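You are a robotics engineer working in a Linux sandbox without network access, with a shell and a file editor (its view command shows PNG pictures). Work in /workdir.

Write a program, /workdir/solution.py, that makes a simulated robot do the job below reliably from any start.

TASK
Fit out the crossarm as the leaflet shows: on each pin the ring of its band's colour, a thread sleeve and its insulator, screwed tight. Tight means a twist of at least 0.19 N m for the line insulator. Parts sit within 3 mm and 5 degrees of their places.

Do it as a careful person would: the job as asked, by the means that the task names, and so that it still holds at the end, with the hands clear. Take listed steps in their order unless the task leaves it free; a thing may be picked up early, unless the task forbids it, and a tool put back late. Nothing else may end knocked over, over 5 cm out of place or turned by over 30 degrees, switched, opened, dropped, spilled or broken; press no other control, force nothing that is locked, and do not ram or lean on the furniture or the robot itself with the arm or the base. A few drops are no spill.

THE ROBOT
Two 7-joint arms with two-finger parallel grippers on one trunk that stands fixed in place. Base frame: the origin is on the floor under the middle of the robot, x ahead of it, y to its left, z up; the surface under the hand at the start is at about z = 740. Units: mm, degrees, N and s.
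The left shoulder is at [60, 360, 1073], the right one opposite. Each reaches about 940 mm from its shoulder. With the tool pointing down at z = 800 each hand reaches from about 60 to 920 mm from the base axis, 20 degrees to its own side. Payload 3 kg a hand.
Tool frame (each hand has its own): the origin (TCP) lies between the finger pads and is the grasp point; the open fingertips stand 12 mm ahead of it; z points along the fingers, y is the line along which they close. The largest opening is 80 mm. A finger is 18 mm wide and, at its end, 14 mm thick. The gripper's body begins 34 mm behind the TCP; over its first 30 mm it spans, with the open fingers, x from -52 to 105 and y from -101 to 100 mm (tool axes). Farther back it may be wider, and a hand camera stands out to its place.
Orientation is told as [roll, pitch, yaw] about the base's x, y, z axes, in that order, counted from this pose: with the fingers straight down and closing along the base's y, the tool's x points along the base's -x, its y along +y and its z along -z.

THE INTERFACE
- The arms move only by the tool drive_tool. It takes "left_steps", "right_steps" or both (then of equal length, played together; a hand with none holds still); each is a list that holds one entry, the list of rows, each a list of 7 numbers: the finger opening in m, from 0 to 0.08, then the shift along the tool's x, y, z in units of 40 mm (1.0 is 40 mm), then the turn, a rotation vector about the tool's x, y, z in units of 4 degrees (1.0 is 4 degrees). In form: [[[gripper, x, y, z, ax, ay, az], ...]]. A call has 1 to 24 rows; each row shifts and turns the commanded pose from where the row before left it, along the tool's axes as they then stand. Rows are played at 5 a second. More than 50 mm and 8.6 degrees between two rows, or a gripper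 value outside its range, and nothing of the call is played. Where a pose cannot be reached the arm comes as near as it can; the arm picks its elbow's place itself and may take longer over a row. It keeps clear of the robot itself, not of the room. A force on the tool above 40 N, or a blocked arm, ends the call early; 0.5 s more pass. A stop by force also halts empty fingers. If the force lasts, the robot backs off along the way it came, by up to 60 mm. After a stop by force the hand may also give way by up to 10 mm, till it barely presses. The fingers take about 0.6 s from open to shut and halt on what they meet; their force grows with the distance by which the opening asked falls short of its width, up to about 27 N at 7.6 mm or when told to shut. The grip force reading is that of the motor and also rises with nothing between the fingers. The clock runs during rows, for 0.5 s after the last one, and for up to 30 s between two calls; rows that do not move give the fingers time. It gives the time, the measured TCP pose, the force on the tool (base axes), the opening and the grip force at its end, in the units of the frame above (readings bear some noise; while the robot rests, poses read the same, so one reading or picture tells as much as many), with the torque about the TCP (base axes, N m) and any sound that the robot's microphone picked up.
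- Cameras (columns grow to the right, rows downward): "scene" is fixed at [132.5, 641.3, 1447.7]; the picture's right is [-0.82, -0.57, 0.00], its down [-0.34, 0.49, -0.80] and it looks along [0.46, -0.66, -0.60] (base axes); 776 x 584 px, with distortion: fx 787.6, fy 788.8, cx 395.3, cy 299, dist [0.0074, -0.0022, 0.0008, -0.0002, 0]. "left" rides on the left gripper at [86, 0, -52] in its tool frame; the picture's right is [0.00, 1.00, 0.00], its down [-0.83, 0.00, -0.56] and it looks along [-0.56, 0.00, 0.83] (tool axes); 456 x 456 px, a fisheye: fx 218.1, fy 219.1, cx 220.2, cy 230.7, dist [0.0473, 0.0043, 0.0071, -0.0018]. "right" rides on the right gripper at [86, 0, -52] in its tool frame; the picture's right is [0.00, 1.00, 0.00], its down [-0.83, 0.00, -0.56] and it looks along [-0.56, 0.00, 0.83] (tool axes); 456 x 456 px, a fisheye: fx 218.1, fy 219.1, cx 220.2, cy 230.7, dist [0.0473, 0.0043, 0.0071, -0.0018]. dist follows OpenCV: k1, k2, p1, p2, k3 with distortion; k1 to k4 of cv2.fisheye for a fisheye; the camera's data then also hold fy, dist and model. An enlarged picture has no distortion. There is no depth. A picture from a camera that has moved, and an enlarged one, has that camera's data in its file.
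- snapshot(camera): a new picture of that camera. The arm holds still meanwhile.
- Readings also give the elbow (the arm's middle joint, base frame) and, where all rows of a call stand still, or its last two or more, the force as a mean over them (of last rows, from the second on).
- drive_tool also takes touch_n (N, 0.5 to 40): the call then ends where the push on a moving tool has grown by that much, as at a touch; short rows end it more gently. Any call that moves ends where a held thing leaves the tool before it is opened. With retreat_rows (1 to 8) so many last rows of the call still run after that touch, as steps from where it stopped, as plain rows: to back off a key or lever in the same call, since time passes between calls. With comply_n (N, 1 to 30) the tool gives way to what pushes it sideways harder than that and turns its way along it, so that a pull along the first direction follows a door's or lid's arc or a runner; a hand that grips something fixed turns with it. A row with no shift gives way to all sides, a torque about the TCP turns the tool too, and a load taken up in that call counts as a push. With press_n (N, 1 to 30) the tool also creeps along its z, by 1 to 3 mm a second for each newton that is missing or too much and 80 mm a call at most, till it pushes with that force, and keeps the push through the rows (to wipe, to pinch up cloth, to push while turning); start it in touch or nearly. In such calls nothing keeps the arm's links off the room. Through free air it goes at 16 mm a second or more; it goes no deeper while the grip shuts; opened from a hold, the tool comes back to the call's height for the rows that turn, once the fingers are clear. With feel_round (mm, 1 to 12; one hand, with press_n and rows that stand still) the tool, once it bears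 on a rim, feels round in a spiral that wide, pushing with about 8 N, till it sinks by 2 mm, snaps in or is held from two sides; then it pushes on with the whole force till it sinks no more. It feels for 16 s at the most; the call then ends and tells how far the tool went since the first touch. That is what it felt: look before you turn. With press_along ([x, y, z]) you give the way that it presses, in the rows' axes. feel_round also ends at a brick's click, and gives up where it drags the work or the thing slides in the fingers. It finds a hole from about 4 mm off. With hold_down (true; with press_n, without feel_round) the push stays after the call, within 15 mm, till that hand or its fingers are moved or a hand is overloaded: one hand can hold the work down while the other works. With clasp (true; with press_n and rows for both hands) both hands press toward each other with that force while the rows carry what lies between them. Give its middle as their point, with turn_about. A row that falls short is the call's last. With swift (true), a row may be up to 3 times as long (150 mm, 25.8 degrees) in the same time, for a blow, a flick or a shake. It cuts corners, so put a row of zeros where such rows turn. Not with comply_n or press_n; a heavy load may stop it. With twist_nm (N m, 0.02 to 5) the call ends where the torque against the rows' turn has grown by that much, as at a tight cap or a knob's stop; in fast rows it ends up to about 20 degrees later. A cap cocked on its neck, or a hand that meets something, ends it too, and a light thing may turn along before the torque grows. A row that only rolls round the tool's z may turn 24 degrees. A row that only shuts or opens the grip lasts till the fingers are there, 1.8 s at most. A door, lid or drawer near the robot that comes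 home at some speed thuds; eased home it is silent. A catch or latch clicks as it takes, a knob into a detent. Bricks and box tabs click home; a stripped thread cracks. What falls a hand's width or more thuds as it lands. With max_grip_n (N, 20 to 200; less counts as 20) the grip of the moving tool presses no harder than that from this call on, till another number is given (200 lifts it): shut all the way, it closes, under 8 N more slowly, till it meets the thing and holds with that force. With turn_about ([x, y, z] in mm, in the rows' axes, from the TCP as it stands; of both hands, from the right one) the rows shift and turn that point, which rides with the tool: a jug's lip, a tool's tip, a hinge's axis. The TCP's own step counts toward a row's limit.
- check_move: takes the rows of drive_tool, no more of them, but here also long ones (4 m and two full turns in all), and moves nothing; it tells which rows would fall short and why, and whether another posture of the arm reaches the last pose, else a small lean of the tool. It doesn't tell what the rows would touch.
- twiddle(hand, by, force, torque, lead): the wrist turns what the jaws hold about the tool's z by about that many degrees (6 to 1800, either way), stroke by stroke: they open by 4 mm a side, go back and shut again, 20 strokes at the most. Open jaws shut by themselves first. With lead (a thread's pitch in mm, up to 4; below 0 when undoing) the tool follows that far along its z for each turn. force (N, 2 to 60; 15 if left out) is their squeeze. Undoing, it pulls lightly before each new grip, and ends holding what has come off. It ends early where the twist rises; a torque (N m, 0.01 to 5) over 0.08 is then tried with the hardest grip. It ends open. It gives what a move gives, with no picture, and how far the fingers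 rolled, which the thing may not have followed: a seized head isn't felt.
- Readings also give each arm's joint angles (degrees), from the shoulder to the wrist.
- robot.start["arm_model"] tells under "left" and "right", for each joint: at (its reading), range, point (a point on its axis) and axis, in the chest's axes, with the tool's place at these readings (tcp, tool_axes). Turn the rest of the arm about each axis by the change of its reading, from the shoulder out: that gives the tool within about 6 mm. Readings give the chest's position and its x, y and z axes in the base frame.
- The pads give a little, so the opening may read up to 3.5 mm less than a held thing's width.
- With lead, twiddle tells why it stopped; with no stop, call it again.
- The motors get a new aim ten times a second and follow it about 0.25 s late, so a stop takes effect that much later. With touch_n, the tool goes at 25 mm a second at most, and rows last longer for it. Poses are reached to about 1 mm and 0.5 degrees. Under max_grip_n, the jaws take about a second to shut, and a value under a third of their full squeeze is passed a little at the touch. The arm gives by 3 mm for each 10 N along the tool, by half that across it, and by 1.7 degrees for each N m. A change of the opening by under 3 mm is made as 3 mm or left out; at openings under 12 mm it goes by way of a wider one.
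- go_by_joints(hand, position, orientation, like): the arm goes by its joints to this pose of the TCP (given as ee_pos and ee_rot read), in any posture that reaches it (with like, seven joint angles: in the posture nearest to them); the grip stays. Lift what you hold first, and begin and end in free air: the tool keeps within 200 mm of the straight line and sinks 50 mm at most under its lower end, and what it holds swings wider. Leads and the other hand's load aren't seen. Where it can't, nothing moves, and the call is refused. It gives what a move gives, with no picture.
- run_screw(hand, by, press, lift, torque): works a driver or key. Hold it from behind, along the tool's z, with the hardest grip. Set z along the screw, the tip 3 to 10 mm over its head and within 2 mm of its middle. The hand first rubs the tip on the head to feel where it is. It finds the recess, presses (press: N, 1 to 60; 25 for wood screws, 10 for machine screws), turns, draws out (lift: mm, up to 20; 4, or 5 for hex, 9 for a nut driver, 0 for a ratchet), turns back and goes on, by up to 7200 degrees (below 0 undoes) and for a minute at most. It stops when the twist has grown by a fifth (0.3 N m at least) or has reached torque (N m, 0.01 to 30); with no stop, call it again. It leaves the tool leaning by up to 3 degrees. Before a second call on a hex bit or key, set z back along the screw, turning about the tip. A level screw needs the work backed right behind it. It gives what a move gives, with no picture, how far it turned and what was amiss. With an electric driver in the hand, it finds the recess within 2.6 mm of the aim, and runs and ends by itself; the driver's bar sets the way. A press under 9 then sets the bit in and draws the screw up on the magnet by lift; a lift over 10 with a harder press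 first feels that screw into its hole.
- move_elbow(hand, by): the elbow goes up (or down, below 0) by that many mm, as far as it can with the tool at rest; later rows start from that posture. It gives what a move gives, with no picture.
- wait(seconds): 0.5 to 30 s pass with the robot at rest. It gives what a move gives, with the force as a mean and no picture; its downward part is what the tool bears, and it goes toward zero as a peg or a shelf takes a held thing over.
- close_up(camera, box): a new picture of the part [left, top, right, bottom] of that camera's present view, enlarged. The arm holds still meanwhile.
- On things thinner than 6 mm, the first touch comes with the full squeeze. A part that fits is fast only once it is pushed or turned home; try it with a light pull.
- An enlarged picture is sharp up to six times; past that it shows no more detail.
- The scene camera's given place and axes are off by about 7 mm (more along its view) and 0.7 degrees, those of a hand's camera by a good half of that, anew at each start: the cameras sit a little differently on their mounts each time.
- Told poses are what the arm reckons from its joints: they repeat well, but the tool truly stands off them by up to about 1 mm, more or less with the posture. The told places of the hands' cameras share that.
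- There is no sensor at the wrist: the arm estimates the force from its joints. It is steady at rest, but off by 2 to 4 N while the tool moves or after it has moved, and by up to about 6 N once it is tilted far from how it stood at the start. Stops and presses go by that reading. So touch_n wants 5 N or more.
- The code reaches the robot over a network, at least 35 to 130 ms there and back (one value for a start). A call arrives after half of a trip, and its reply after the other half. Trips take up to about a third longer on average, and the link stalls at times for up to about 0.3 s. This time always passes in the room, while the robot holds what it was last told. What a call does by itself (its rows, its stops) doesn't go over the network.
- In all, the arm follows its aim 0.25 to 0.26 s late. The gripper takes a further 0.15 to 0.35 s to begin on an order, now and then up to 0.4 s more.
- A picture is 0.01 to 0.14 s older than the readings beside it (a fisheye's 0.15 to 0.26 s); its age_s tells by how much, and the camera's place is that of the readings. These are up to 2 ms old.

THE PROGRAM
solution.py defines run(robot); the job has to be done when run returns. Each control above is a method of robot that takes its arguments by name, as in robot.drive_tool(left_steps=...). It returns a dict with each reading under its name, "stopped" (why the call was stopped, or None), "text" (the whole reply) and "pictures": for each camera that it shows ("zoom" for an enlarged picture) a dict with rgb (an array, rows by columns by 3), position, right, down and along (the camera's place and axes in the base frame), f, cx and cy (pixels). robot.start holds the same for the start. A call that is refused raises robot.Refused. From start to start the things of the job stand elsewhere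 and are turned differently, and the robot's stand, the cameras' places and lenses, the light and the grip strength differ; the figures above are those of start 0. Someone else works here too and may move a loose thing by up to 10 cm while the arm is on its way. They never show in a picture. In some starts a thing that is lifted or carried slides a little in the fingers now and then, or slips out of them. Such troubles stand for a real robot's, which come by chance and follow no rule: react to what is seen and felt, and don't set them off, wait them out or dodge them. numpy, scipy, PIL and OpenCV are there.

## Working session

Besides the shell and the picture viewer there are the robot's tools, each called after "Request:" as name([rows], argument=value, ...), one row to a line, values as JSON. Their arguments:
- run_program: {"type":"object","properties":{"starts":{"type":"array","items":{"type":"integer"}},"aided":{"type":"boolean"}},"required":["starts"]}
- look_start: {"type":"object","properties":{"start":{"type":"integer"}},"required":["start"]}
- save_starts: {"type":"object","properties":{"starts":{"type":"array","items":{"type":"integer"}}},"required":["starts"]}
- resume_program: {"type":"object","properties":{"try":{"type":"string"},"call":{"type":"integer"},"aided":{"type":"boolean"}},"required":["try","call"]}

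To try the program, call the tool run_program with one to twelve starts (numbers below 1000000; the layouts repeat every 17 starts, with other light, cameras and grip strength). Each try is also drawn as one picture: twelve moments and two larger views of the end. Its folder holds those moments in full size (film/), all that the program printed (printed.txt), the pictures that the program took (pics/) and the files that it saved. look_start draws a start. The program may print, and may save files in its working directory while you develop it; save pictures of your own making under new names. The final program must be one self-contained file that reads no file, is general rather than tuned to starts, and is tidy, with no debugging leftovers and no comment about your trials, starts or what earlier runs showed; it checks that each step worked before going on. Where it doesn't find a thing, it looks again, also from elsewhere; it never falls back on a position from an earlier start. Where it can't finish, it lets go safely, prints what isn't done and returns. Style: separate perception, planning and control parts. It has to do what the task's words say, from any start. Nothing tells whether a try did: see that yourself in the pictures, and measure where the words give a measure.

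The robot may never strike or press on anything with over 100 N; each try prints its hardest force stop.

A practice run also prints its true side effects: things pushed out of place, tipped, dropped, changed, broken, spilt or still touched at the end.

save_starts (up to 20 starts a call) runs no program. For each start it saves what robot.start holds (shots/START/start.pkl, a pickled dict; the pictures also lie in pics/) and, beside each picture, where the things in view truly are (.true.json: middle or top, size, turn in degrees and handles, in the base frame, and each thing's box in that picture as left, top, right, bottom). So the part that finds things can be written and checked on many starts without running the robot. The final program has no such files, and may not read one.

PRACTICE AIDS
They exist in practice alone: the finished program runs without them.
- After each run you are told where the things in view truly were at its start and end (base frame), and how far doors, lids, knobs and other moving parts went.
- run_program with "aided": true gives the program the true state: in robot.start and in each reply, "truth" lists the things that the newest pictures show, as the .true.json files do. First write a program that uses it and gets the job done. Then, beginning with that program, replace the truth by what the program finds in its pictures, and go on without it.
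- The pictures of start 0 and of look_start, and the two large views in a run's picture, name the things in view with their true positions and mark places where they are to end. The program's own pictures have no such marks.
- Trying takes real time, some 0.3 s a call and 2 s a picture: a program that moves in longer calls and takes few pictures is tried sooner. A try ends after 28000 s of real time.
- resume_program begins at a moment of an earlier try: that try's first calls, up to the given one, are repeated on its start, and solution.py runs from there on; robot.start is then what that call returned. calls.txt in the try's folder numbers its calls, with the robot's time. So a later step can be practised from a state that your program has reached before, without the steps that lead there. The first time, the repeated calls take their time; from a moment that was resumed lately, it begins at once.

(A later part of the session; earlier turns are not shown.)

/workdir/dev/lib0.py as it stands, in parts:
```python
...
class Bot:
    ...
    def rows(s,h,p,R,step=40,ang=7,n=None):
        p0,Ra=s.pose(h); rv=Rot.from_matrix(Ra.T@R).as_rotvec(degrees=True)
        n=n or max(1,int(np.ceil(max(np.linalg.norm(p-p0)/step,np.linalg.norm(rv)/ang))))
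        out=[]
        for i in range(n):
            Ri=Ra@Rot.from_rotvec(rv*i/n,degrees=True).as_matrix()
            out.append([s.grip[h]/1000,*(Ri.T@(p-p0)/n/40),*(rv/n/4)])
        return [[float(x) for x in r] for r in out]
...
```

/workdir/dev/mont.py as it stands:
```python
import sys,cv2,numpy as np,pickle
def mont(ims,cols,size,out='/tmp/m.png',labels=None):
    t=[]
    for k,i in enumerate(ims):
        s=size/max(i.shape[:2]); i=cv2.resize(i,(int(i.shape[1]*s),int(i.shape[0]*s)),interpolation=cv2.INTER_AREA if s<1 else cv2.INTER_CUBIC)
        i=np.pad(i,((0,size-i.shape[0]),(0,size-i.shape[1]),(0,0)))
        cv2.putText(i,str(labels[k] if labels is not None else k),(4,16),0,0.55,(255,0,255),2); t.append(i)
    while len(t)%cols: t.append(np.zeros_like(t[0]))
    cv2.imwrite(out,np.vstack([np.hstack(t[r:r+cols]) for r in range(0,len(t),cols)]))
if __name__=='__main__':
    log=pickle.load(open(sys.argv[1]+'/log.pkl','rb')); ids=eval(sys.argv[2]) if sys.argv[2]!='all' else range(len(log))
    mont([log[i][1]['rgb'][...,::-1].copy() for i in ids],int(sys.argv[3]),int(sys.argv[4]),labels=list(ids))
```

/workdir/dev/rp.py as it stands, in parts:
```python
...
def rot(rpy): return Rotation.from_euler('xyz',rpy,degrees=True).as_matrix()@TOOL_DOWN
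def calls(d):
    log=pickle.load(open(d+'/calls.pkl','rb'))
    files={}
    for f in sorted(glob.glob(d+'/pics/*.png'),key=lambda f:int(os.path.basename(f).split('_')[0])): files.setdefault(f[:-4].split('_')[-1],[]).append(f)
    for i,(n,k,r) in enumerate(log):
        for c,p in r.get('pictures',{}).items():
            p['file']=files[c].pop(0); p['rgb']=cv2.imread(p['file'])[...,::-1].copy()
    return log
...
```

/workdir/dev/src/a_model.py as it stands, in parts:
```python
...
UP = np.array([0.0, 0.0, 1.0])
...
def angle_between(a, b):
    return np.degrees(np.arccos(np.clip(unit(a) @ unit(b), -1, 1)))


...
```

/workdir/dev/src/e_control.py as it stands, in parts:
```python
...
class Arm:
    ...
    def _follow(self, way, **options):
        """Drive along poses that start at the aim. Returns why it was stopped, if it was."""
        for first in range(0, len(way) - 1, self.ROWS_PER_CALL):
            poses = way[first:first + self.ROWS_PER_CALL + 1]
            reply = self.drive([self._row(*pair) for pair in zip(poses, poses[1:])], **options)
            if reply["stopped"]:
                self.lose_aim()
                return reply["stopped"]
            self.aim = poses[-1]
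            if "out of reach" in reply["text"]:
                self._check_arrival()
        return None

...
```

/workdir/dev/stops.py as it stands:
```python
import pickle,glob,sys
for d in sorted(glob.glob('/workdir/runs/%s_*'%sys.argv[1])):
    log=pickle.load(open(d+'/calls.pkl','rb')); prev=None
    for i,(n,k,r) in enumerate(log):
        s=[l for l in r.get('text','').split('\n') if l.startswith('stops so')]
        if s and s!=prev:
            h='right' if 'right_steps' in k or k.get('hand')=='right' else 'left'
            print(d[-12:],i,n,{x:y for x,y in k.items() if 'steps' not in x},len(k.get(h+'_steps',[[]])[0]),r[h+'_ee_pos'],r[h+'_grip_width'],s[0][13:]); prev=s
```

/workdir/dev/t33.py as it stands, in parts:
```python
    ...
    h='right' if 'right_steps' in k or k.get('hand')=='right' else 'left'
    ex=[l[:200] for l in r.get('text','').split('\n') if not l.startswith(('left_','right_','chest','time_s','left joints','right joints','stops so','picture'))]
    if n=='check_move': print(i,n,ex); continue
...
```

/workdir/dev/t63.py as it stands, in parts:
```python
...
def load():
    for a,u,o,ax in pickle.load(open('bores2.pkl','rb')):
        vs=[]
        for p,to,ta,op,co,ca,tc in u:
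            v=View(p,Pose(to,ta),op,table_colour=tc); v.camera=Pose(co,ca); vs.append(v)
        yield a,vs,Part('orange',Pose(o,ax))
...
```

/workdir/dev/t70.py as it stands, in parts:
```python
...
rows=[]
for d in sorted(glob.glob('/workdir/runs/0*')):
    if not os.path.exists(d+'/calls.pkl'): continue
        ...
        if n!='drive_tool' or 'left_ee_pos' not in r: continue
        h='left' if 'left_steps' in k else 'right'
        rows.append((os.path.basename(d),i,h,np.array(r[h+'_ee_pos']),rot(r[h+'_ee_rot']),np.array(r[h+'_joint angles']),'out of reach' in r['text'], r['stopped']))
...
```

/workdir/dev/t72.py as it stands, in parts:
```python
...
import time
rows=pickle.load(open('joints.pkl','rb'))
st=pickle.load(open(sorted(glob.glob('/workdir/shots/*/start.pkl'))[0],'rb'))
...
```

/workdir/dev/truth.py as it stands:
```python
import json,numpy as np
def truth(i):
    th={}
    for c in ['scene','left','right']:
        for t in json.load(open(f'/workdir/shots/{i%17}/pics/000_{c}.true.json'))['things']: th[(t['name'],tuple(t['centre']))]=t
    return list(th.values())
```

Request:
run_program(starts=[303,304,305,309], aided=true)

```text
start 303: the program ran to its end; ended at 975 s after 355 calls; force stops 0; side effects: none; picture: runs/075_start303/film.png
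truly, at the start (base frame, mm): phase ring middle [491.0, -17.0, 748.0], turned -85.0 degrees; thread sleeve middle [617.0, 16.0, 755.0], turned -60.0 degrees; phase ring middle [651.0, 168.0, 748.0], turned -72.0 degrees; thread sleeve middle [405.0, 143.0, 755.0], turned 47.0 degrees; phase ring middle [524.0, 166.0, 748.0], turned 56.0 degrees; thread sleeve middle [533.0, 92.0, 755.0], turned -173.0 degrees; phase ring middle [450.0, -131.0, 748.0], turned 41.0 degrees; thread sleeve middle [684.0, 37.0, 755.0], turned -14.0 degrees; line insulator middle [725.0, 434.0, 782.0], turned -54.0 degrees; line insulator middle [680.0, -112.0, 782.0], turned -57.0 degrees; line insulator middle [840.0, -231.0, 782.0], turned -120.0 degrees; line insulator middle [441.0, 351.0, 782.0], turned 106.0 degrees
truly, at the end (base frame, mm): phase ring middle [570.0, 370.0, 806.0], turned -133.0 degrees; phase ring middle [570.0, 169.0, 806.0], turned 30.0 degrees; phase ring middle [570.0, -30.0, 806.0], turned -7.0 degrees; phase ring middle [570.0, -229.0, 806.0], turned 74.0 degrees; line insulator middle [570.0, 370.0, 866.0], turned -51.0 degrees; line insulator middle [570.0, 170.0, 866.0], turned -36.0 degrees; line insulator middle [570.0, -30.0, 866.0], turned -87.0 degrees; line insulator middle [570.0, -230.0, 866.0], turned 22.0 degrees
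setback: the insulator is out of the right hand's sight
done

start 304: the program ran to its end; ended at 940 s after 363 calls; force stops 0; side effects: none; picture: runs/075_start304/film.png
truly, at the start (base frame, mm): phase ring middle [536.0, 34.0, 748.0], turned -81.0 degrees; thread sleeve middle [464.0, 65.0, 755.0], turned 87.0 degrees; phase ring middle [448.0, 225.0, 748.0], turned 50.0 degrees; thread sleeve middle [545.0, 122.0, 755.0], turned 51.0 degrees; phase ring middle [541.0, -79.0, 748.0], turned 31.0 degrees; thread sleeve middle [489.0, -252.0, 755.0], turned -137.0 degrees; phase ring middle [684.0, 29.0, 748.0], turned -1.0 degrees; thread sleeve middle [514.0, -137.0, 755.0], turned -5.0 degrees; line insulator middle [691.0, 339.0, 782.0], turned 145.0 degrees; line insulator middle [749.0, -87.0, 782.0], turned 105.0 degrees; line insulator middle [740.0, -294.0, 782.0], turned -37.0 degrees; line insulator middle [720.0, 112.0, 782.0], turned -79.0 degrees
truly, at the end (base frame, mm): phase ring middle [621.0, 320.0, 806.0], turned -121.0 degrees; phase ring middle [620.0, 121.0, 806.0], turned 38.0 degrees; phase ring middle [620.0, -80.0, 806.0], turned 83.0 degrees; phase ring middle [619.0, -280.0, 806.0], turned 62.0 degrees; line insulator middle [620.0, 320.0, 866.0], turned 132.0 degrees; line insulator middle [620.0, 120.0, 866.0], turned 151.0 degrees; line insulator middle [620.0, -80.0, 866.0], turned -8.0 degrees; line insulator middle [620.0, -280.0, 866.0], turned -171.0 degrees
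done

start 305: the program ran to its end; ended at 994 s after 375 calls; force stops 0; side effects: none; picture: runs/075_start305/film.png
truly, at the start (base frame, mm): phase ring middle [484.0, -84.0, 748.0], turned 90.0 degrees; thread sleeve middle [710.0, -44.0, 755.0], turned 179.0 degrees; phase ring middle [510.0, 87.0, 748.0], turned -153.0 degrees; thread sleeve middle [682.0, 12.0, 755.0], turned 22.0 degrees; phase ring middle [414.0, 112.0, 748.0], turned 62.0 degrees; thread sleeve middle [455.0, -198.0, 755.0], turned 39.0 degrees; phase ring middle [611.0, -85.0, 748.0], turned 22.0 degrees; thread sleeve middle [665.0, -376.0, 755.0], turned 95.0 degrees; line insulator middle [678.0, 361.0, 782.0], turned 96.0 degrees; line insulator middle [686.0, -241.0, 782.0], turned -149.0 degrees; line insulator middle [339.0, -196.0, 782.0], turned -71.0 degrees; line insulator middle [773.0, 250.0, 782.0], turned -175.0 degrees; leaflet middle [860.0, -23.0, 873.0], turned -89.0 degrees
truly, at the end (base frame, mm): phase ring middle [570.0, 270.0, 806.0], turned -141.0 degrees; phase ring middle [570.0, 70.0, 806.0], turned 130.0 degrees; phase ring middle [570.0, -131.0, 806.0], turned 43.0 degrees; phase ring middle [570.0, -330.0, 806.0], turned 64.0 degrees; line insulator middle [570.0, 270.0, 866.0], turned 75.0 degrees; line insulator middle [570.0, -130.0, 866.0], turned -134.0 degrees; line insulator middle [570.0, 70.0, 866.0], turned -45.0 degrees; line insulator middle [570.0, -330.0, 866.0], turned 111.0 degrees
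setback: stopped in row 4 (right hand): the held thing left the tool
setback: stopped in row 4 (left hand): the held thing left the tool
done

start 309: the program ran to its end; ended at 937 s after 354 calls; force stops 0; side effects: none; picture: runs/075_start309/film.png
truly, at the start (base frame, mm): phase ring middle [349.0, -50.0, 748.0], turned 82.0 degrees; thread sleeve middle [653.0, -2.0, 755.0], turned 82.0 degrees; phase ring middle [525.0, 51.0, 748.0], turned -30.0 degrees; thread sleeve middle [639.0, 80.0, 755.0], turned -18.0 degrees; phase ring middle [467.0, 117.0, 748.0], turned -26.0 degrees; thread sleeve middle [417.0, -34.0, 755.0], turned -6.0 degrees; phase ring middle [472.0, -34.0, 748.0], turned 144.0 degrees; thread sleeve middle [483.0, -141.0, 755.0], turned 44.0 degrees; line insulator middle [662.0, 443.0, 782.0], turned -108.0 degrees; line insulator middle [687.0, -107.0, 782.0], turned -86.0 degrees; line insulator middle [687.0, -317.0, 782.0], turned -90.0 degrees; line insulator middle [695.0, 294.0, 782.0], turned 92.0 degrees
truly, at the end (base frame, mm): phase ring middle [571.0, 370.0, 806.0], turned 169.0 degrees; phase ring middle [570.0, 170.0, 806.0], turned -61.0 degrees; phase ring middle [570.0, -30.0, 806.0], turned -88.0 degrees; line insulator middle [570.0, 370.0, 866.0], turned -129.0 degrees; line insulator middle [570.0, 170.0, 866.0], turned -21.0 degrees; line insulator middle [570.0, -30.0, 866.0], turned -78.0 degrees; line insulator middle [570.0, -230.0, 866.0], turned 32.0 degrees
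setback: the fingers did not get the ring
done
```

```bash
cd /workdir/runs; ls 072_start305; cat > /workdir/dev/cl.py <<'E'
import sys
L=[l.split() for l in open('/workdir/runs/%s/calls.txt'%sys.argv[1]) if l[0].isdigit()]
a,b=int(sys.argv[2]),int(sys.argv[3]); t0=0; out=[]
for l in L:
    i,t,n=int(l[0]),float(l[1]),l[3]
    if a<=i<=b:
        s={'drive_tool':'%.1f'%(t-t0),'snapshot':'S','close_up':'Z','check_move':'c','go_by_joints':'J','twiddle':'TW%.0f'%(t-t0)}.get(n,n)
        out.append(('\n[%d %.0fs]'%(i,t) if n=='snapshot' else '')+s)
    t0=t
print(' '.join(out))
E
python3 ../dev/cl.py 072_start305 60 500
```

```text
calls.txt
film
film.png
pics
printed.txt
solution.py
Z c 1.2 1.8 4.8 1.0 1.0 1.4 2.2 1.2 1.6 1.6 
[72 113s]S c 5.4 
[75 119s]S Z c 2.6 Z c 1.2 4.2 4.6 1.0 1.7 4.8 Z 1.3 1.0 1.0 1.1 4.6 1.2 1.8 c 2.0 
[97 159s]S Z c 2.6 Z c 3.0 4.6 1.7 5.2 Z 1.3 4.6 1.2 1.0 2.7 Z c 2.2 
[116 193s]S Z c 2.0 4.8 1.0 1.2 4.6 Z 1.3 1.0 1.0 1.0 4.8 1.2 1.0 4.4 3.5 Z 6.2 c 3.5 
[138 238s]S Z c 1.0 4.8 1.0 1.0 1.2 3.6 Z 1.3 1.0 5.0 1.2 1.0 0.8 Z 6.8 c 3.6 
[158 274s]S Z c 1.0 3.6 4.8 1.0 1.0 1.2 3.9 Z 1.3 4.8 1.0 1.0 1.0 Z 4.3 c 5.4 1.1 
[179 313s]S Z c 1.2 5.4 0.8 4.8 1.5 4.0 Z 1.4 1.0 1.0 1.0 2.2 6.3 1.0 1.0 1.0 Z 4.2 c 4.0 
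[202 357s]S Z c 1.0 1.0 4.6 1.0 1.2 1.5 1.3 1.4 2.0 
[214 373s]S c 1.4 
[217 375s]S Z c 3.8 Z c 4.2 Z c c 1.2 1.8 4.6 1.0 1.4 6.5 1.3 5.3 Z 5.0 1.2 1.8 1.0 1.7 
[241 426s]S c 2.6 
[244 430s]S Z c 2.8 Z c 3.8 Z c c 1.2 1.8 4.6 1.0 1.2 5.4 1.3 4.7 Z 1.4 4.6 1.2 1.8 1.0 1.4 
[269 477s]S 5.1 c 5.6 0.8 
[274 489s]S Z c 0.8 4.6 1.3 4.6 Z 1.3 2.1 3.8 1.3 1.0 1.0 Z 6.2 c 4.0 
[292 523s]S Z c 2.1 1.1 4.6 1.0 1.2 4.7 Z 1.3 2.2 8.7 1.2 1.1 3.4 J 2.4 Z c 2.8 
[313 565s]S Z c 3.7 Z c 3.7 Z c 1.2 1.5 4.6 1.0 1.0 1.0 1.4 5.0 Z 1.4 1.0 4.6 1.0 1.8 5.6 c 3.4 
[339 614s]S Z c 3.4 Z c 2.6 Z c 1.1 2.4 4.6 1.2 4.6 Z 1.3 1.0 4.0 1.2 1.0 5.5 0.8 J 4.0 Z 5.4 c 2.8 
[367 668s]S Z c 1.3 1.0 2.6 1.7 3.2 Z 1.3 1.0 4.0 1.8 1.3 0.8 1.0 Z 0.9 2.4 TW73 1.4 TW25 1.3 0.9 1.2 Z c 3.6 
[395 800s]S Z c 1.0 2.6 1.8 4.0 Z 1.4 0.9 1.1 0.9 4.1 0.8 1.6 1.2 0.8 1.0 Z 0.9 2.4 TW74 1.3 TW26 1.3 0.8 1.0 Z 4.9 c 3.0 
[426 940s]S Z c 1.2 1.0 2.6 1.0 1.1 1.7 3.2 Z 1.3 1.0 4.0 1.6 1.0 1.4 0.8 1.0 Z 0.9 2.2 TW62 1.3 TW40 0.8 0.8 1.0 Z 6.2 c 3.2 
[458 1084s]S Z c 1.0 2.9 1.7 4.8 Z 1.2 1.1 1.0 4.6 1.0 1.4 5.1 c 3.7 
[475 1115s]S Z c 1.0 2.8 1.9 4.3 Z 1.2 4.0 0.9 1.8 1.2 0.8 1.0 Z 0.8 2.4 TW73 0.9 TW26 0.8 0.9 1.1 Z 5.1
```

```bash
cd /workdir/runs; python3 ../dev/cl.py 072_start303 200 500; python3 ../dev/cl.py 072_start309 200 500; cd ../dev; python3 stops.py 075; grep -h "joints" ../runs/075_*/debug.txt | cut -c1-150 | head -20
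```

```text
4.1 Z 1.4 1.0 3.9 1.3 0.8 4.0 2.9 Z 4.4 c 2.7 
[213 382s]S Z c 1.3 1.2 2.8 1.9 3.3 Z 4.5 1.8 1.2 0.9 1.0 Z 0.9 2.2 TW71 1.3 TW25 1.4 0.8 1.0 Z 4.1 c 3.4 
[240 514s]S Z c 1.2 1.3 2.8 1.0 1.9 3.8 Z 1.4 1.0 4.1 1.8 1.2 0.9 5.4 3.1 Z 2.9 2.4 TW71 1.4 TW2 1.2 TW24 0.8 0.8 1.1 Z 4.5 c 3.4 
[273 662s]S Z c 2.2 2.9 1.0 1.7 4.1 Z 1.3 1.1 1.0 1.1 4.0 1.6 1.3 0.8 4.6 3.6 Z 3.1 2.3 TW71 1.3 TW25 1.3 0.8 1.0 Z 4.8 J c 2.3 
[306 812s]S Z c 1.1 2.8 1.0 1.1 1.0 1.7 3.5 Z 5.0 1.2 1.5 5.1 c 3.6 
[323 842s]S Z c 1.1 2.6 1.7 3.9 Z 1.4 1.1 1.0 4.0 1.9 1.3 0.9 1.0 Z 0.9 2.5 1.0 TW71 1.3 TW26 1.3 1.0 1.0 Z 5.3
4.5 c 2.4 
[203 351s]S Z c 1.2 1.1 2.8 1.0 1.7 3.2 Z 1.4 3.9 1.8 1.4 0.8 1.0 Z 0.9 2.4 TW2 1.4 TW67 1.3 TW26 1.3 1.0 0.9 Z 3.9 c 3.4 
[234 485s]S Z c 1.2 1.0 2.8 0.9 1.0 1.8 4.2 Z 1.3 4.0 1.6 1.2 0.7 5.6 J 3.0 Z 2.8 2.4 TW68 1.3 TW23 1.2 1.0 0.9 Z 4.6 c 2.7 
[266 630s]S Z c 1.0 2.8 1.6 3.8 Z 4.3 1.4 1.2 0.8 0.9 Z 0.9 2.3 TW69 0.8 TW26 0.8 0.8 1.0 Z 6.1 c 3.0 
[292 759s]S Z c 1.0 2.6 1.8 5.4 Z 2.1 1.0 1.0 0.9 5.0 1.2 1.3 5.2 c 3.6 
[310 793s]S Z c 1.0 2.8 1.7 3.8 Z 1.4 3.9 1.8 1.2 0.8 0.9 Z 1.1 2.2 1.7 1.2 1.9 1.3 1.2 TW78 0.8 0.7 1.6 Z 4.0 J
[341] joints right [ 449.9 -539.7 1117.8] [-48.4 -25.8  20.6 136.9  11.   65.4 -34.1] None
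[342] joints right [ 449.6 -540.1 1099.6] [-2.410e+01 -2.190e+01 -7.000e-01  1.373e+02 -1.000e-01  6.450e+01
[140] joints right [ 461.4 -540.9 1044.7] [-123.    31.   107.7  127.7  -28.5   81.3   -1.2] None
[141] joints right [ 465.2 -545.2 1038.2] [-98.6   8.2  80.5 119.2 -15.5  88.6 -10.7] None
[142] joints right [ 458.7 -545.4 1053.3] [-69.3 -11.4  50.  128.6 -11.5  75.7 -15.3] None
[143] joints right [ 452.7 -542.3 1049.3] [-46.9 -14.4  25.1 135.3  -5.9  66.9 -19.5] None
[144] joints right [ 450.  -539.7 1099.8] [-23.7 -21.8  -0.9 137.2  -0.4  64.6 -24.3] None
[330] joints left [ 463.1  540.7 1040.4] [-110.5   31.4   99.3  122.3  -32.3   91.     3.1] None
[331] joints left [ 460.7  545.5 1054.6] [-82.3  -3.1  67.  122.2 -20.9  86.9  -8.8] None
[332] joints left [ 454.7  543.3 1051.7] [-47.3 -11.7  27.5 132.  -11.1  71.7 -15.5] None
[333] joints left [ 449.8  540.2 1100.1] [-24.  -21.8  -0.7 137.2  -0.3  64.7 -24.4] None
[211] joints right [ 461.3 -541.1 1042.7] [-122.9   29.7  107.6  127.7  -28.7   81.3   -1.2] None
[212] joints right [ 464.3 -545.5 1039.9] [-98.5   9.7  81.7 118.9 -18.2  89.9  -8.8] None
[213] joints right [ 457.7 -545.3 1053.6] [-69.8 -11.3  50.8 128.5 -12.3  76.2 -14.6] None
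[214] joints right [ 453.  -541.7 1049.6] [-47.1 -14.2  25.6 134.9  -6.4  67.5 -18.9] None
[215] joints right [ 449.9 -540.5 1100.1] [-24.1 -21.9  -0.7 137.3  -0.4  64.3 -24.6] None
[352] joints right [ 450.1 -540.2 1149.2] [ 20.2 -34.6 -37.2 134.5 -23.3  70.   -5.6] None
[353] joints right [ 449.9 -539.8 1135.7] [ -3.2 -27.4 -18.1 136.4 -11.6  65.5 -15.7] None
[354] joints right [ 450.4 -540.3 1099.6] [-23.8 -21.8  -1.  137.3  -0.2  64.4 -24.6] None
```

```bash
cat > /workdir/solution.py <<'E'
def run(robot):
    print("\n".join(l for l in robot.start["text"].split("\n") if not l.startswith("chest")))
E
```

```text
(no output)
```

Request:
resume_program(try="072_start305", call=233)

```text
start 305: the program ran to its end; ended at 410 s after 0 calls; force stops 0; side effects: arm sleeve1 is still touched; picture: runs/076_start305/film.png
truly, at the start (base frame, mm): phase ring middle [484.0, -84.0, 748.0], turned 90.0 degrees; thread sleeve middle [710.0, -44.0, 755.0], turned 179.0 degrees; phase ring middle [510.0, 87.0, 748.0], turned -153.0 degrees; thread sleeve middle [682.0, 12.0, 755.0], turned 22.0 degrees; phase ring middle [414.0, 112.0, 748.0], turned 62.0 degrees; thread sleeve middle [455.0, -198.0, 755.0], turned 39.0 degrees; phase ring middle [611.0, -85.0, 748.0], turned 22.0 degrees; thread sleeve middle [665.0, -376.0, 755.0], turned 95.0 degrees; line insulator middle [678.0, 361.0, 782.0], turned 96.0 degrees; line insulator middle [686.0, -241.0, 782.0], turned -149.0 degrees; line insulator middle [339.0, -196.0, 782.0], turned -71.0 degrees; line insulator middle [773.0, 250.0, 782.0], turned -175.0 degrees; leaflet middle [860.0, -23.0, 873.0], turned -89.0 degrees
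truly, at the end (base frame, mm): phase ring middle [570.0, 270.0, 806.0], turned 151.0 degrees; thread sleeve middle [571.0, 70.0, 919.0], turned -159.0 degrees; phase ring middle [570.0, 70.0, 806.0], turned 118.0 degrees; thread sleeve middle [570.0, 270.0, 867.0], turned -39.0 degrees; phase ring middle [570.0, -130.0, 806.0], turned 41.0 degrees; thread sleeve middle [455.0, -198.0, 755.0], turned 39.0 degrees; phase ring middle [570.0, -330.0, 806.0], turned 74.0 degrees; thread sleeve middle [665.0, -376.0, 755.0], turned 95.0 degrees; line insulator middle [678.0, 361.0, 782.0], turned 96.0 degrees; line insulator middle [686.0, -241.0, 782.0], turned -149.0 degrees; line insulator middle [339.0, -196.0, 782.0], turned -71.0 degrees; line insulator middle [773.0, 250.0, 782.0], turned -175.0 degrees; leaflet middle [860.0, -23.0, 873.0], turned -89.0 degrees
time_s: 409.8
left_ee_pos: [449.7, 539.9, 1100.2]
left_ee_rot: [-0.1, -0.1, -0.1]
left_contact_force: [0.3, -0.1, 0.1]
left_moment: [-0.01, -0.01, 0.17]
left_grip_width: 36.7
left_grasp_force: 0.1
left_joint angles: [-23.2, -21.9, -1.5, 137.3, -0.5, 64.5, -24.5]
left_elbow: [20.9, 346.1, 1397.0]
right_ee_pos: [560.6, 69.0, 905.5]
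right_ee_rot: [3.8, -88.3, 3.6]
right_contact_force: [-8.4, -3.7, -11.7]
right_moment: [0.02, -1.27, 0.17]
right_grip_width: 19.1
right_grasp_force: 42.3
right_joint angles: [114.6, 98.3, -64.3, 115.5, 70.4, -21.7, 36.7]
right_elbow: [0.1, -48.9, 992.0]
right joints allow a turn about the tool's z of: [90.0, -250.0]
the right forearm leant on something, up to 139 N
stops so far: 1
stopped in row 2 (right hand): the arm was blocked; the commanded pose is now the measured one
```

Request:
resume_program(try="072_start309", call=222)

```text
start 309: the program ran to its end; ended at 378 s after 0 calls; force stops 1, the hardest at 40 N; side effects: arm insulator1 is still touched; picture: runs/077_start309/film.png
truly, at the start (base frame, mm): phase ring middle [349.0, -50.0, 748.0], turned 82.0 degrees; thread sleeve middle [653.0, -2.0, 755.0], turned 82.0 degrees; phase ring middle [525.0, 51.0, 748.0], turned -30.0 degrees; thread sleeve middle [639.0, 80.0, 755.0], turned -18.0 degrees; phase ring middle [467.0, 117.0, 748.0], turned -26.0 degrees; thread sleeve middle [417.0, -34.0, 755.0], turned -6.0 degrees; phase ring middle [472.0, -34.0, 748.0], turned 144.0 degrees; thread sleeve middle [483.0, -141.0, 755.0], turned 44.0 degrees; line insulator middle [662.0, 443.0, 782.0], turned -108.0 degrees; line insulator middle [687.0, -107.0, 782.0], turned -86.0 degrees; line insulator middle [687.0, -317.0, 782.0], turned -90.0 degrees; line insulator middle [695.0, 294.0, 782.0], turned 92.0 degrees
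truly, at the end (base frame, mm): phase ring middle [570.0, 369.0, 806.0], turned 179.0 degrees; thread sleeve middle [571.0, 170.0, 867.0], turned 38.0 degrees; phase ring middle [570.0, 171.0, 806.0], turned -97.0 degrees; thread sleeve middle [570.0, 371.0, 867.0], turned -62.0 degrees; phase ring middle [570.0, -31.0, 806.0], turned -88.0 degrees; thread sleeve middle [570.0, -30.0, 867.0], turned -22.0 degrees; phase ring middle [570.0, -230.0, 806.0], turned -180.0 degrees; thread sleeve middle [570.0, -230.0, 867.0], turned 88.0 degrees; line insulator middle [570.0, 370.0, 878.0], turned -133.0 degrees; line insulator middle [687.0, -107.0, 782.0], turned -86.0 degrees; line insulator middle [687.0, -317.0, 782.0], turned -90.0 degrees; line insulator middle [695.0, 294.0, 782.0], turned 92.0 degrees
time_s: 378.0
left_ee_pos: [569.6, 369.8, 902.8]
left_ee_rot: [-0.3, 0.1, -43.8]
left_contact_force: [-2.3, -1.4, 1.7]
left_moment: [0.14, 0.14, 0.02]
left_grip_width: 50.2
left_grasp_force: 3.4
left_joint angles: [-15.0, 9.2, 13.7, 135.1, -3.5, 36.3, -42.5]
left_elbow: [190.0, 375.1, 1372.0]
right_ee_pos: [450.5, -540.0, 1099.9]
right_ee_rot: [-0.1, -0.2, 0.0]
right_contact_force: [0.6, -2.5, 0.1]
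right_moment: [0.34, 0.11, 0.01]
right_grip_width: 36.9
right_grasp_force: 0.1
right_joint angles: [-67.0, -28.1, 37.7, 136.7, 18.3, 67.1, -39.9]
right_elbow: [70.9, -256.0, 1382.0]
stops so far: 1, the hardest at 40 N
stopped: the force on the tool passed its limit at 40 N (the readings are from after the stop); the commanded pose is now the measured one
fingers rolled: 0.0
strokes: 0
```

```bash
cd /workdir/dev; cat > t73.py <<'E'
from rp import *
import collections
kinds=collections.Counter(); rows=[]
for d in sorted(glob.glob('/workdir/runs/0*')):
    if not os.path.exists(d+'/calls.pkl'): continue
    try: log=pickle.load(open(d+'/calls.pkl','rb'))
    except Exception as e: continue
    for i,(n,k,r) in enumerate(log):
        if n in('check_move','start') or 'text' not in r: continue
        h='left' if 'left_steps' in k or k.get('hand')=='left' else 'right'
        for l in r['text'].split('\n'):
            if l.startswith(('left_','right_','chest','time_s','left joints','right joints','picture','fingers rolled','strokes','stops so')): continue
            kinds[re.sub(r'[-\d.]+','#',l)[:100].replace('left','H').replace('right','H')]+=1
            if 'leant' in l or 'struck' in l or 'touch' in l and 'stopped' not in l:
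                print(os.path.basename(d),i,l[:70],np.round(r[h+'_ee_pos']),'lean %.0f'%angle_between(rot(r[h+'_ee_rot'])[:,2],-UP),np.round(r[h+'_joint angles']),np.round(r[h+'_elbow']))
        if n=='drive_tool' and 'left_ee_pos' in r:
            rows.append((os.path.basename(d),i,h,np.array(r[h+'_ee_pos']),rot(r[h+'_ee_rot']),np.array(r[h+'_joint angles']),'out of reach' in r['text'], r['stopped'],np.array(r[h+'_elbow'])))
pickle.dump(rows,open('joints.pkl','wb'))
for k,c in kinds.most_common(40): print(c,k)
E
python3 t73.py | cut -c1-200
```

```text
016_start3 1 the right tool went since the first touch: [-0.3, 0.2, -25.0] [ 570. -230.  874.] lean 3 [-38.  23.  51. 133. -31.  34. -25.] [ 234. -417. 1343.]
016_start3 4 the right tool went since the first touch: [-2.6, 0.1, -28.4] [ 571. -229.  873.] lean 3 [-38.  23.  50. 132. -30.  34. -26.] [ 234. -415. 1344.]
016_start3 7 the right tool went since the first touch: [-0.9, -1.8, -26.6] [ 570. -230.  873.] lean 3 [-37.  22.  49. 133. -29.  33. -26.] [ 234. -413. 1344.]
016_start3 10 the right tool went since the first touch: [0.6, 0.0, 0.0] [ 571. -229.  873.] lean 3 [-36.  22.  48. 133. -28.  33. -27.] [ 234. -410. 1345.]
017_start0 167 the right tool went since the first touch: [-0.4, -0.9, -2.1] [ 570. -130.  889.] lean 0 [-109.  -25.  133.  124.   28.   42.  -71.] [ 178. -205. 1335.]
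017_start0 177 the right tool went since the first touch: [-0.5, -1.4, -5.8] [ 570. -131.  884.] lean 1 [-108.  -26.  132.  124.   31.   41.  -72.] [ 177. -198. 1331.]
017_start0 183 the right tool went since the first touch: [-0.4, -1.0, -11.3] [ 570. -132.  875.] lean 1 [-108.  -28.  132.  124.   33.   41.  -74.] [ 179. -190. 1326.]
017_start0 201 the right tool went since the first touch: [-0.8, -0.6, 0.1] [ 570. -330.  873.] lean 1 [-11.  13.  14. 136.  -6.  31. -38.] [ 210. -370. 1363.]
017_start2 195 the right tool went since the first touch: [-1.1, 0.0, 0.0] [ 619. -281.  873.] lean 1 [-11.  21.  19. 125. -12.  35. -43.] [ 247. -370. 1341.]
017_start2 319 the right tool went since the first touch: [0.0, 1.2, -0.2] [ 620. -280.  905.] lean 1 [ 23.  17. -15. 124.   5.  40. -48.] [ 222. -314. 1353.]
017_start3 170 the right tool went since the first touch: [-1.4, -4.2, -18.3] [570. -32. 874.] lean 11 [ -2.  36.  41. 106. -36.  60. -17.] [ 300. -314. 1290.]
017_start4 128 the left tool went since the first touch: [-0.7, 0.3, 0.0] [619. 419. 873.] lean 1 [  2.  19.  -8. 125.   5.  35. -55.] [ 242.  366. 1344.]
017_start4 161 the left tool went since the first touch: [-0.8, 0.7, 0.0] [619.  19. 874.] lean 0 [ 24.  32.   8. 103.  -6.  44. -39.] [ 273.  252. 1296.]
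017_start5 259 the right tool went since the first touch: [-0.1, 0.1, -7.5] [ 668. -232.  904.] lean 1 [  2.  24.  11. 112.  -6.  42. -39.] [ 263. -339. 1328.]
017_start5 283 the right tool went since the first touch: [-3.3, -1.2, -0.4] [ 668. -431.  904.] lean 10 [ 10.  27. -16. 107.  -0.  54. -44.] [ 274. -347. 1319.]
021_start6 141 the left tool went since the first touch: [-0.1, 1.0, 0.0] [620. 320. 873.] lean 0 [ -0.  19.   4. 125.  -2.  36. -40.] [ 242.  355. 1344.]
021_start7 203 the right tool went since the first touch: [-0.5, -0.4, -25.2] [ 620. -330.  874.] lean 0 [-19.  21.  22. 125. -13.  37. -33.] [ 243. -391. 1341.]
022_start14 173 the left tool went since the first touch: [-0.9, 0.0, 0.0] [569. -31. 873.] lean 1 [ 20.  32.  19. 107. -14.  43. -43.] [ 270.  256. 1300.]
022_start14 309 the left tool went since the first touch: [1.1, 1.3, -14.3] [ 570. -229.  909.] lean 10 [  28.   52.   32.   73.  -34.   54. -144.] [ 299.  186. 1212.]
022_start16 143 the left tool went since the first touch: [-0.9, 0.3, 0.1] [569. 270. 874.] lean 0 [ -1.  14.  10. 134.  -4.  32. -46.] [ 214.  347. 1361.]
023_start11 240 the right tool went since the first touch: [-0.7, -0.1, 0.0] [617.  12. 873.] lean 50 [-30.  63.  58. 117. -44.   0. -33.] [ 356. -451. 1176.]
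023_start11 499 the right tool went since the first touch: [-0.6, -2.5, -0.6] [ 619. -183.  909.] lean 84 [   5.   29.   30.  130. -117.   85.  -28.] [ 270. -301. 1316.]
023_start19 212 the left tool went since the first touch: [-0.2, 0.2, -5.2] [618. 322. 880.] lean 11 [ 27.  18. -23. 130.  30.  28. -64.] [ 226.  311. 1350.]
023_start19 465 the left tool went since the first touch: [0.7, -2.0, -3.2] [623. 318. 909.] lean 48 [ -42.   18.   45.  132.   92.   20. -133.] [ 213.  419. 1355.]
023_start20 250 the left tool went since the first touch: [-0.5, 0.5, 0.0] [566. 176. 874.] lean 50 [-57.  51.  61. 146. -22. -14. -53.] [ 267.  547. 1243.]
024_start11 242 the right tool went since the first touch: [-3.0, -0.9, -0.3] [610.  18. 903.] lean 80 [-79. -81. 123. 114.  67. -27.  24.] [  68.  -34. 1078.]
024_start11 247 the right tool went since the first touch: [1.0, -2.7, -0.2] [615.  17. 903.] lean 80 [-80. -80. 123. 113.  67. -26.  22.] [  72.  -34. 1081.]
024_start11 253 the right tool went since the first touch: [0.7, -2.0, -0.3] [614.  18. 903.] lean 80 [-80. -82. 123. 113.  69. -26.  22.] [  70.  -34. 1074.]
024_start11 316 the right tool went since the first touch: [0.4, 1.1, 0.0] [ 616. -186.  873.] lean 50 [-56.  54.  66. 138.   4.  -8. -76.] [ 277. -545. 1232.]
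024_start11 398 the right tool went since the first touch: [0.1, -0.6, -24.9] [617.  12. 873.] lean 51 [-34.  71.  62. 114. -65.   7. -19.] [ 358. -475. 1140.]
024_start19 183 the left tool went since the first touch: [0.3, -0.2, -6.9] [615. 324. 880.] lean 20 [ 22.  17. -18. 132.  49.  23. -83.] [ 223.  319. 1353.]
024_start19 268 the right tool went since the first touch: [0.9, 0.1, 0.0] [620. -80. 874.] lean 0 [-108.  -41.  130.  108.   40.   50.  -74.] [ 197. -145. 1277.]
024_start22 385 the right tool went since the first touch: [0.2, -1.1, -6.5] [670. -30. 903.] lean 0 [ 10.  38.  22.  92. -17.  53. -29.] [ 306. -285. 1275.]
024_start23 259 the left tool went since the first touch: [0.6, -0.3, 0.0] [620. 111. 875.] lean 60 [  8.  59.  44.  79. -72. 114. -28.] [ 350.  259. 1185.]
025_start34 142 the left tool went since the first touch: [0.0, 0.5, -0.2] [576. 263. 874.] lean 51 [ 49.  41. -33. 100. -10.  85. -37.] [ 265.  193. 1265.]
025_start34 346 the left tool went since the first touch: [2.0, 4.4, -9.2] [ 574. -125.  914.] lean 2 [ 22.  41.  26.  87. -18.  58. -39.] [ 289.  226. 1264.]
025_start35 186 the right tool went since the first touch: [-0.7, -0.9, 0.0] [570.  18. 874.] lean 1 [ 32.  29.   5. 109.  -3.  42. -38.] [ 247. -234. 1309.]
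025_start36 160 the left tool went since the first touch: [-0.9, 0.2, -0.1] [619. 121. 874.] lean 0 [  1.  28.  23. 114. -16.  41. -42.] [ 273.  324. 1318.]
025_start37 163 the right tool went since the first touch: [0.4, -0.6, -25.1] [570. 169. 873.] lean 1 [ 13.  58.  48.  77. -44.  63. -23.] [ 335. -233. 1195.]
025_start39 165 the right tool went since the first touch: [0.6, 1.3, -1.9] [ 665. -238.  894.] lean 28 [-56.  49.  64. 122. -44.  25. -28.] [ 267. -537. 1253.]
025_start39 173 the right tool went since the first touch: [1.9, 2.6, -3.5] [ 665. -238.  894.] lean 28 [-56.  49.  64. 122. -43.  24. -29.] [ 266. -538. 1253.]
025_start39 181 the right tool went since the first touch: [2.0, 2.2, -3.5] [ 665. -238.  894.] lean 29 [-57.  49.  64. 122. -42.  24. -30.] [ 266. -539. 1252.]
025_start40 142 the left tool went since the first touch: [0.6, 0.8, 0.0] [621. 320. 874.] lean 0 [ -1.  19.   5. 125.  -3.  36. -39.] [ 243.  357. 1344.]
025_start41 212 the right tool went since the first touch: [-1.3, -0.3, 0.0] [ 620. -331.  874.] lean 0 [-18.  20.  21. 125. -12.  36. -34.] [ 242. -389. 1342.]
025_start42 172 the left tool went since the first touch: [0.0, -0.1, -2.9] [616. 423. 874.] lean 23 [-16.  17.  10. 132.  43.  22. -90.] [ 229.  395. 1350.]
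025_start42 259 the left tool went since the first touch: [0.0, 0.0, -0.1] [621. 419. 902.] lean 0 [-18.  17.  12. 124.  -5.  40. -42.] [ 226.  396. 1352.]
025_start43 172 the right tool went since the first touch: [-1.0, -0.5, 0.0] [ 670. -129.  880.] lean 9 [ -5.  40.  33.  95. -30.  62. -19.] [ 319. -339. 1271.]
032_start44 196 the right tool went since the first touch: [-1.0, -0.4, 0.0] [ 568. -331.  873.] lean 0 [-10.  13.  13. 136.  -6.  31. -39.] [ 210. -368. 1363.]
032_start45 237 the left tool went since the first touch: [0.0, 0.0, 0.0] [620. 220. 908.] lean 0 [ 19.  18.  -5. 121.   2.  41. -50.] [ 227.  311. 1349.]
032_start47 188 the right tool went since the first touch: [-1.2, -0.4, -5.3] [ 619. -180.  880.] lean 1 [  4.  22.  14. 120.  -8.  38. -38.] [ 252. -327. 1335.]
032_start48 181 the left tool went since the first touch: [-0.3, 0.4, 0.0] [570. -30. 874.] lean 1 [ 20.  32.  18. 107. -14.  43. -44.] [ 269.  255. 1301.]
032_start48 202 the right tool went since the first touch: [-0.2, -0.4, -6.1] [ 572. -226.  876.] lean 3 [ -1.  16.  16. 130. -10.  38. -33.] [ 225. -341. 1354.]
032_start48 355 the right tool went since the first touch: [0.0, 0.0, 0.0] [570. 169. 902.] lean 0 [ 28.  47.  26.  78. -21.  60. -38.] [ 293. -199. 1235.]
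032_start49 210 the right tool went since the first touch: [-0.8, -1.1, 0.0] [ 619. -281.  873.] lean 0 [-29.  25.  37. 124. -24.  38. -36.] [ 252. -410. 1332.]
032_start50 198 the right tool went since the first touch: [-1.3, -0.3, 0.2] [ 569. -331.  875.] lean 0 [-28.  14.  30. 136. -14.  32. -33.] [ 209. -392. 1362.]
032_start51 136 the left tool went since the first touch: [-0.1, 0.4, -0.2] [567. 276. 873.] lean 31 [-56.  24.  62. 144.  31.   9. -90.] [ 213.  457. 1345.]
032_start51 261 the left tool went since the first touch: [-1.9, -0.5, -5.6] [ 570. -131.  903.] lean 1 [ 21.  42.  29.  88. -25.  56. -32.] [ 293.  227. 1259.]
032_start53 135 the left tool went since the first touch: [-1.0, -0.2, 0.0] [618. 321. 880.] lean 11 [ 22.  18. -18. 130.  27.  27. -62.] [ 227.  319. 1351.]
041_start52 18 the left wrist leant on something, up to 7 N [ 329. -117.  816.] lean 70 [ 33.  43.  10. 108.  58.  77.  31.] [ 281.  197. 1250.]
042_start54 164 the left tool went since the first touch: [-0.6, 0.4, 0.0] [569. 171. 869.] lean 0 [ -3.  19.  23. 129. -13.  34. -31.] [ 235.  338. 1348.]
042_start56 147 the left tool went since the first touch: [-0.4, 0.3, -0.2] [666. 176. 869.] lean 31 [-35.  40.  48. 123. -16.  10. -44.] [ 296.  450. 1280.]
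042_start58 193 the right tool went since the first touch: [-1.0, 0.1, -25.5] [ 620. -130.  868.] lean 0 [-118.  -34.  139.  114.   31.   44.  -58.] [ 215. -186. 1302.]
042_start58 217 the right tool went since the first touch: [0.8, 0.8, -2.2] [ 617. -333.  885.] lean 22 [-36.  19.  38. 136.  17.  14. -63.] [ 222. -416. 1351.]
042_start58 222 the right tool went since the first touch: [1.6, 1.4, -16.5] [ 619. -332.  869.] lean 16 [-26.  20.  27. 134.   8.  17. -53.] [ 234. -403. 1346.]
042_start59 159 the left tool went since the first touch: [-0.3, -0.4, -2.0] [617. 423. 869.] lean 22 [-19.  18.  12. 131.  39.  22. -90.] [ 232.  402. 1348.]
042_start59 179 the left tool went since the first touch: [-0.9, 0.7, 0.0] [616. 226. 869.] lean 30 [-49.  36.  55. 135. -16.   8. -47.] [ 258.  483. 1301.]
042_start59 220 the right tool went since the first touch: [0.2, -0.9, -24.9] [ 621. -181.  870.] lean 0 [  1.  24.  17. 119. -11.  38. -35.] [ 261. -332. 1329.]
042_start60 199 the left tool went since the first touch: [1.4, -0.2, -0.1] [670.  78. 870.] lean 40 [-21.  43.  46. 114.  25.  15. -87.] [ 320.  396. 1267.]
042_start63 211 the left tool went since the first touch: [-0.9, 1.3, -25.3] [616. 228. 869.] lean 43 [  -5.   20.   16.  129.   86.   27. -130.] [ 245.  353. 1342.]
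042_start63 251 the left tool went since the first touch: [-1.2, 0.2, 0.0] [ 619. -178.  869.] lean 10 [ 39.  50.   6.  76.  -3.  44. -16.] [ 283.  169. 1215.]
047_start110 173 the left tool went since the first touch: [-0.8, -0.4, 0.3] [617. 423. 869.] lean 20 [-46.  22.  38. 133.  12.  18. -68.] [ 221.  456. 1341.]
047_start112 193 the left tool went since the first touch: [-1.0, -0.5, 0.0] [570. 267. 882.] lean 10 [ -6.  16.  18. 128. -18.  44. -35.] [ 223.  351. 1356.]
047_start113 204 the right tool went since the first touch: [-0.9, -0.6, 0.0] [ 617. -184.  871.] lean 20 [-18.  24.  34. 130.   7.  16. -56.] [ 257. -376. 1333.]
047_start114 182 the left tool went since the first touch: [-1.0, 0.5, 0.0] [618. 224. 870.] lean 20 [-28.  25.  39. 132.   4.  16. -57.] [ 252.  403. 1334.]
047_start116 339 the left tool went since the first touch: [1.4, 0.9, -7.6] [ 571. -230.  915.] lean 11 [  28.   51.   31.   74.  -32.   53. -145.] [ 295.  185. 1217.]
047_start117 183 the left tool went since the first touch: [-1.1, 0.0, 0.0] [618. 322. 870.] lean 10 [-18.  19.  21. 131.   0.  24. -45.] [ 236.  387. 1347.]
047_start117 225 the right tool went since the first touch: [-1.2, -0.1, 0.0] [619. -80. 869.] lean 0 [  8.  30.  19. 110. -14.  42. -38.] [ 279. -300. 1308.]
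047_start118 268 the left tool went since the first touch: [0.0, 0.1, -0.1] [570.  71. 902.] lean 0 [ 13.  20.  17. 119.  -9.  42. -47.] [ 233.  295. 1342.]
049_start201 148 the left tool went since the first touch: [-0.7, -0.3, 0.0] [570. 370. 869.] lean 0 [ -2.  13.   1. 136.  -1.  31. -45.] [ 212.  364. 1362.]
065_start201 164 the left tool went since the first touch: [-0.8, -0.2, 0.0] [570. 370. 869.] lean 0 [ 18.  14. -18. 136.   9.  31. -52.] [ 212.  338. 1361.]
065_start201 181 the left tool went since the first touch: [-1.0, 0.3, 0.0] [568. 173. 868.] lean 20 [ 14.  16.   8. 137.  41.  16. -77.] [ 216.  310. 1356.]
065_start202 191 the right tool went since the first touch: [-0.9, -0.8, 0.0] [619. -80. 869.] lean 0 [ -8.  35.  37. 109. -29.  45. -31.] [ 300. -344. 1294.]
065_start212 170 the left tool went since the first touch: [-0.7, -0.6, 0.0] [618. 422. 869.] lean 20 [-26.  19.  19. 132.  30.  20. -82.] [ 230.  413. 1347.]
071_start200 189 the right tool went since the first touch: [-1.0, -1.1, -0.1] [620.  20. 869.] lean 10 [ 34.  40.   1.  90.  -9.  58. -35.] [ 277. -208. 1263.]
071_start200 292 the right tool went since the first touch: [-1.0, -2.1, -18.3] [619.  17. 902.] lean 1 [ 24.  33.  12.  98.  -7.  50. -34.] [ 274. -248. 1293.]
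071_start214 202 the right tool went since the first touch: [-0.2, -0.2, -24.8] [ 570. -130.  869.] lean 0 [ -4.  22.  28. 125. -18.  37. -38.] [ 250. -335. 1338.]
071_start214 368 the right tool went since the first touch: [-2.4, -0.1, -19.8] [ 566. -334.  902.] lean 21 [-59.  12.  60. 145.  18.  16. -63.] [ 176. -414. 1374.]
075_start303 165 the left tool went since the first touch: [-0.6, 0.3, 0.0] [567. 174. 869.] lean 20 [ -5.  17.  25. 138.  28.  14. -69.] [ 224.  339. 1354.]
075_start303 200 the right tool went since the first touch: [-1.2, -0.2, 0.0] [ 570. -229.  880.] lean 10 [-30.  24.  47. 125. -32.  51. -21.] [ 246. -399. 1339.]
075_start303 282 the right tool went since the first touch: [0.4, -2.9, -7.3] [570. -36. 918.] lean 12 [-24.  32.  56. 119. -26.  38. -39.] [ 278. -381. 1315.]
075_start304 185 the right tool went since the first touch: [-1.0, -0.1, -25.1] [619. 121. 868.] lean 0 [ 25.  49.  22.  78. -20.  56. -40.] [ 310. -211. 1221.]
075_start305 190 the left tool went since the first touch: [-0.4, 0.9, -25.7] [ 570. -130.  869.] lean 0 [ 28.  43.  19.  88. -16.  51. -36.] [ 287.  207. 1251.]
075_start305 223 the right tool went since the first touch: [-1.3, -0.5, 0.0] [ 569. -331.  869.] lean 0 [-18.  14.  20. 136. -10.  31. -35.] [ 213. -379. 1361.]
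075_start309 154 the left tool went since the first touch: [-1.2, -0.6, 0.0] [569. 370. 869.] lean 1 [-11.  13.  10. 136.  -4.  30. -44.] [ 211.  376. 1362.]
5794 # times; it has an f, cx and cy of its own
2681 taken
380 stopped in row # (H hand): the force on the tool changed by as much as was asked; the commanded 
376 stopped in row # (H hand): the force on the tool changed by as much as was asked; the commanded p
340 stopped: the twist at the wrist rose to the torque asked for
93 the H tool went since the first touch: [#, #, #]
46 stopped in row # (H hand): it sank and bears again, or is held from two sides; the commanded pos
37 stopped in row # (H hand): it sank and bears again, or is held from two sides; the commanded pose
25 H hand out of reach, approached as far as the arm can: row # (row #: joint #, # at its end (# is 
17 stopped in row # (H hand): the held thing H the tool; the commanded pose is now the measured o
16 H hand out of reach, approached as far as the arm can: row # (row #: joint # at its end (# is at
12 heard: thud
9 stopped in row # (H hand): the held thing H the tool; the commanded pose is now the measured 
8 H hand out of reach, approached as far as the arm can: row # (row #: the arm is stretched; short
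6 stopped: the force on the tool passed its limit at # N (the readings are from after the stop); the c
5 stopped in row # (H hand): the force on the tool passed its limit at # N (the readings are from a
4 stopped in row # (H hand): the force on the tool passed its limit at # N (the readings are from 
3 H hand out of reach, approached as far as the arm can: row # (row #: the arm is stretched; short 
3 H hand out of reach, approached as far as the arm can: row # (row #: the arm would meet the other
2 stopped: the grip shut on nothing
2 H hand out of reach, approached as far as the arm can: row # (row #: the arm would meet the othe
1 H hand out of reach, approached as far as the arm can: row #
1 heard: crash
1 H hand out of reach, approached as far as the arm can: row # (row #: the arm can't take that pos
1 the H wrist leant on something, up to # N
1 stopped: it turns too hard, or the strokes slip, at about # N m
```

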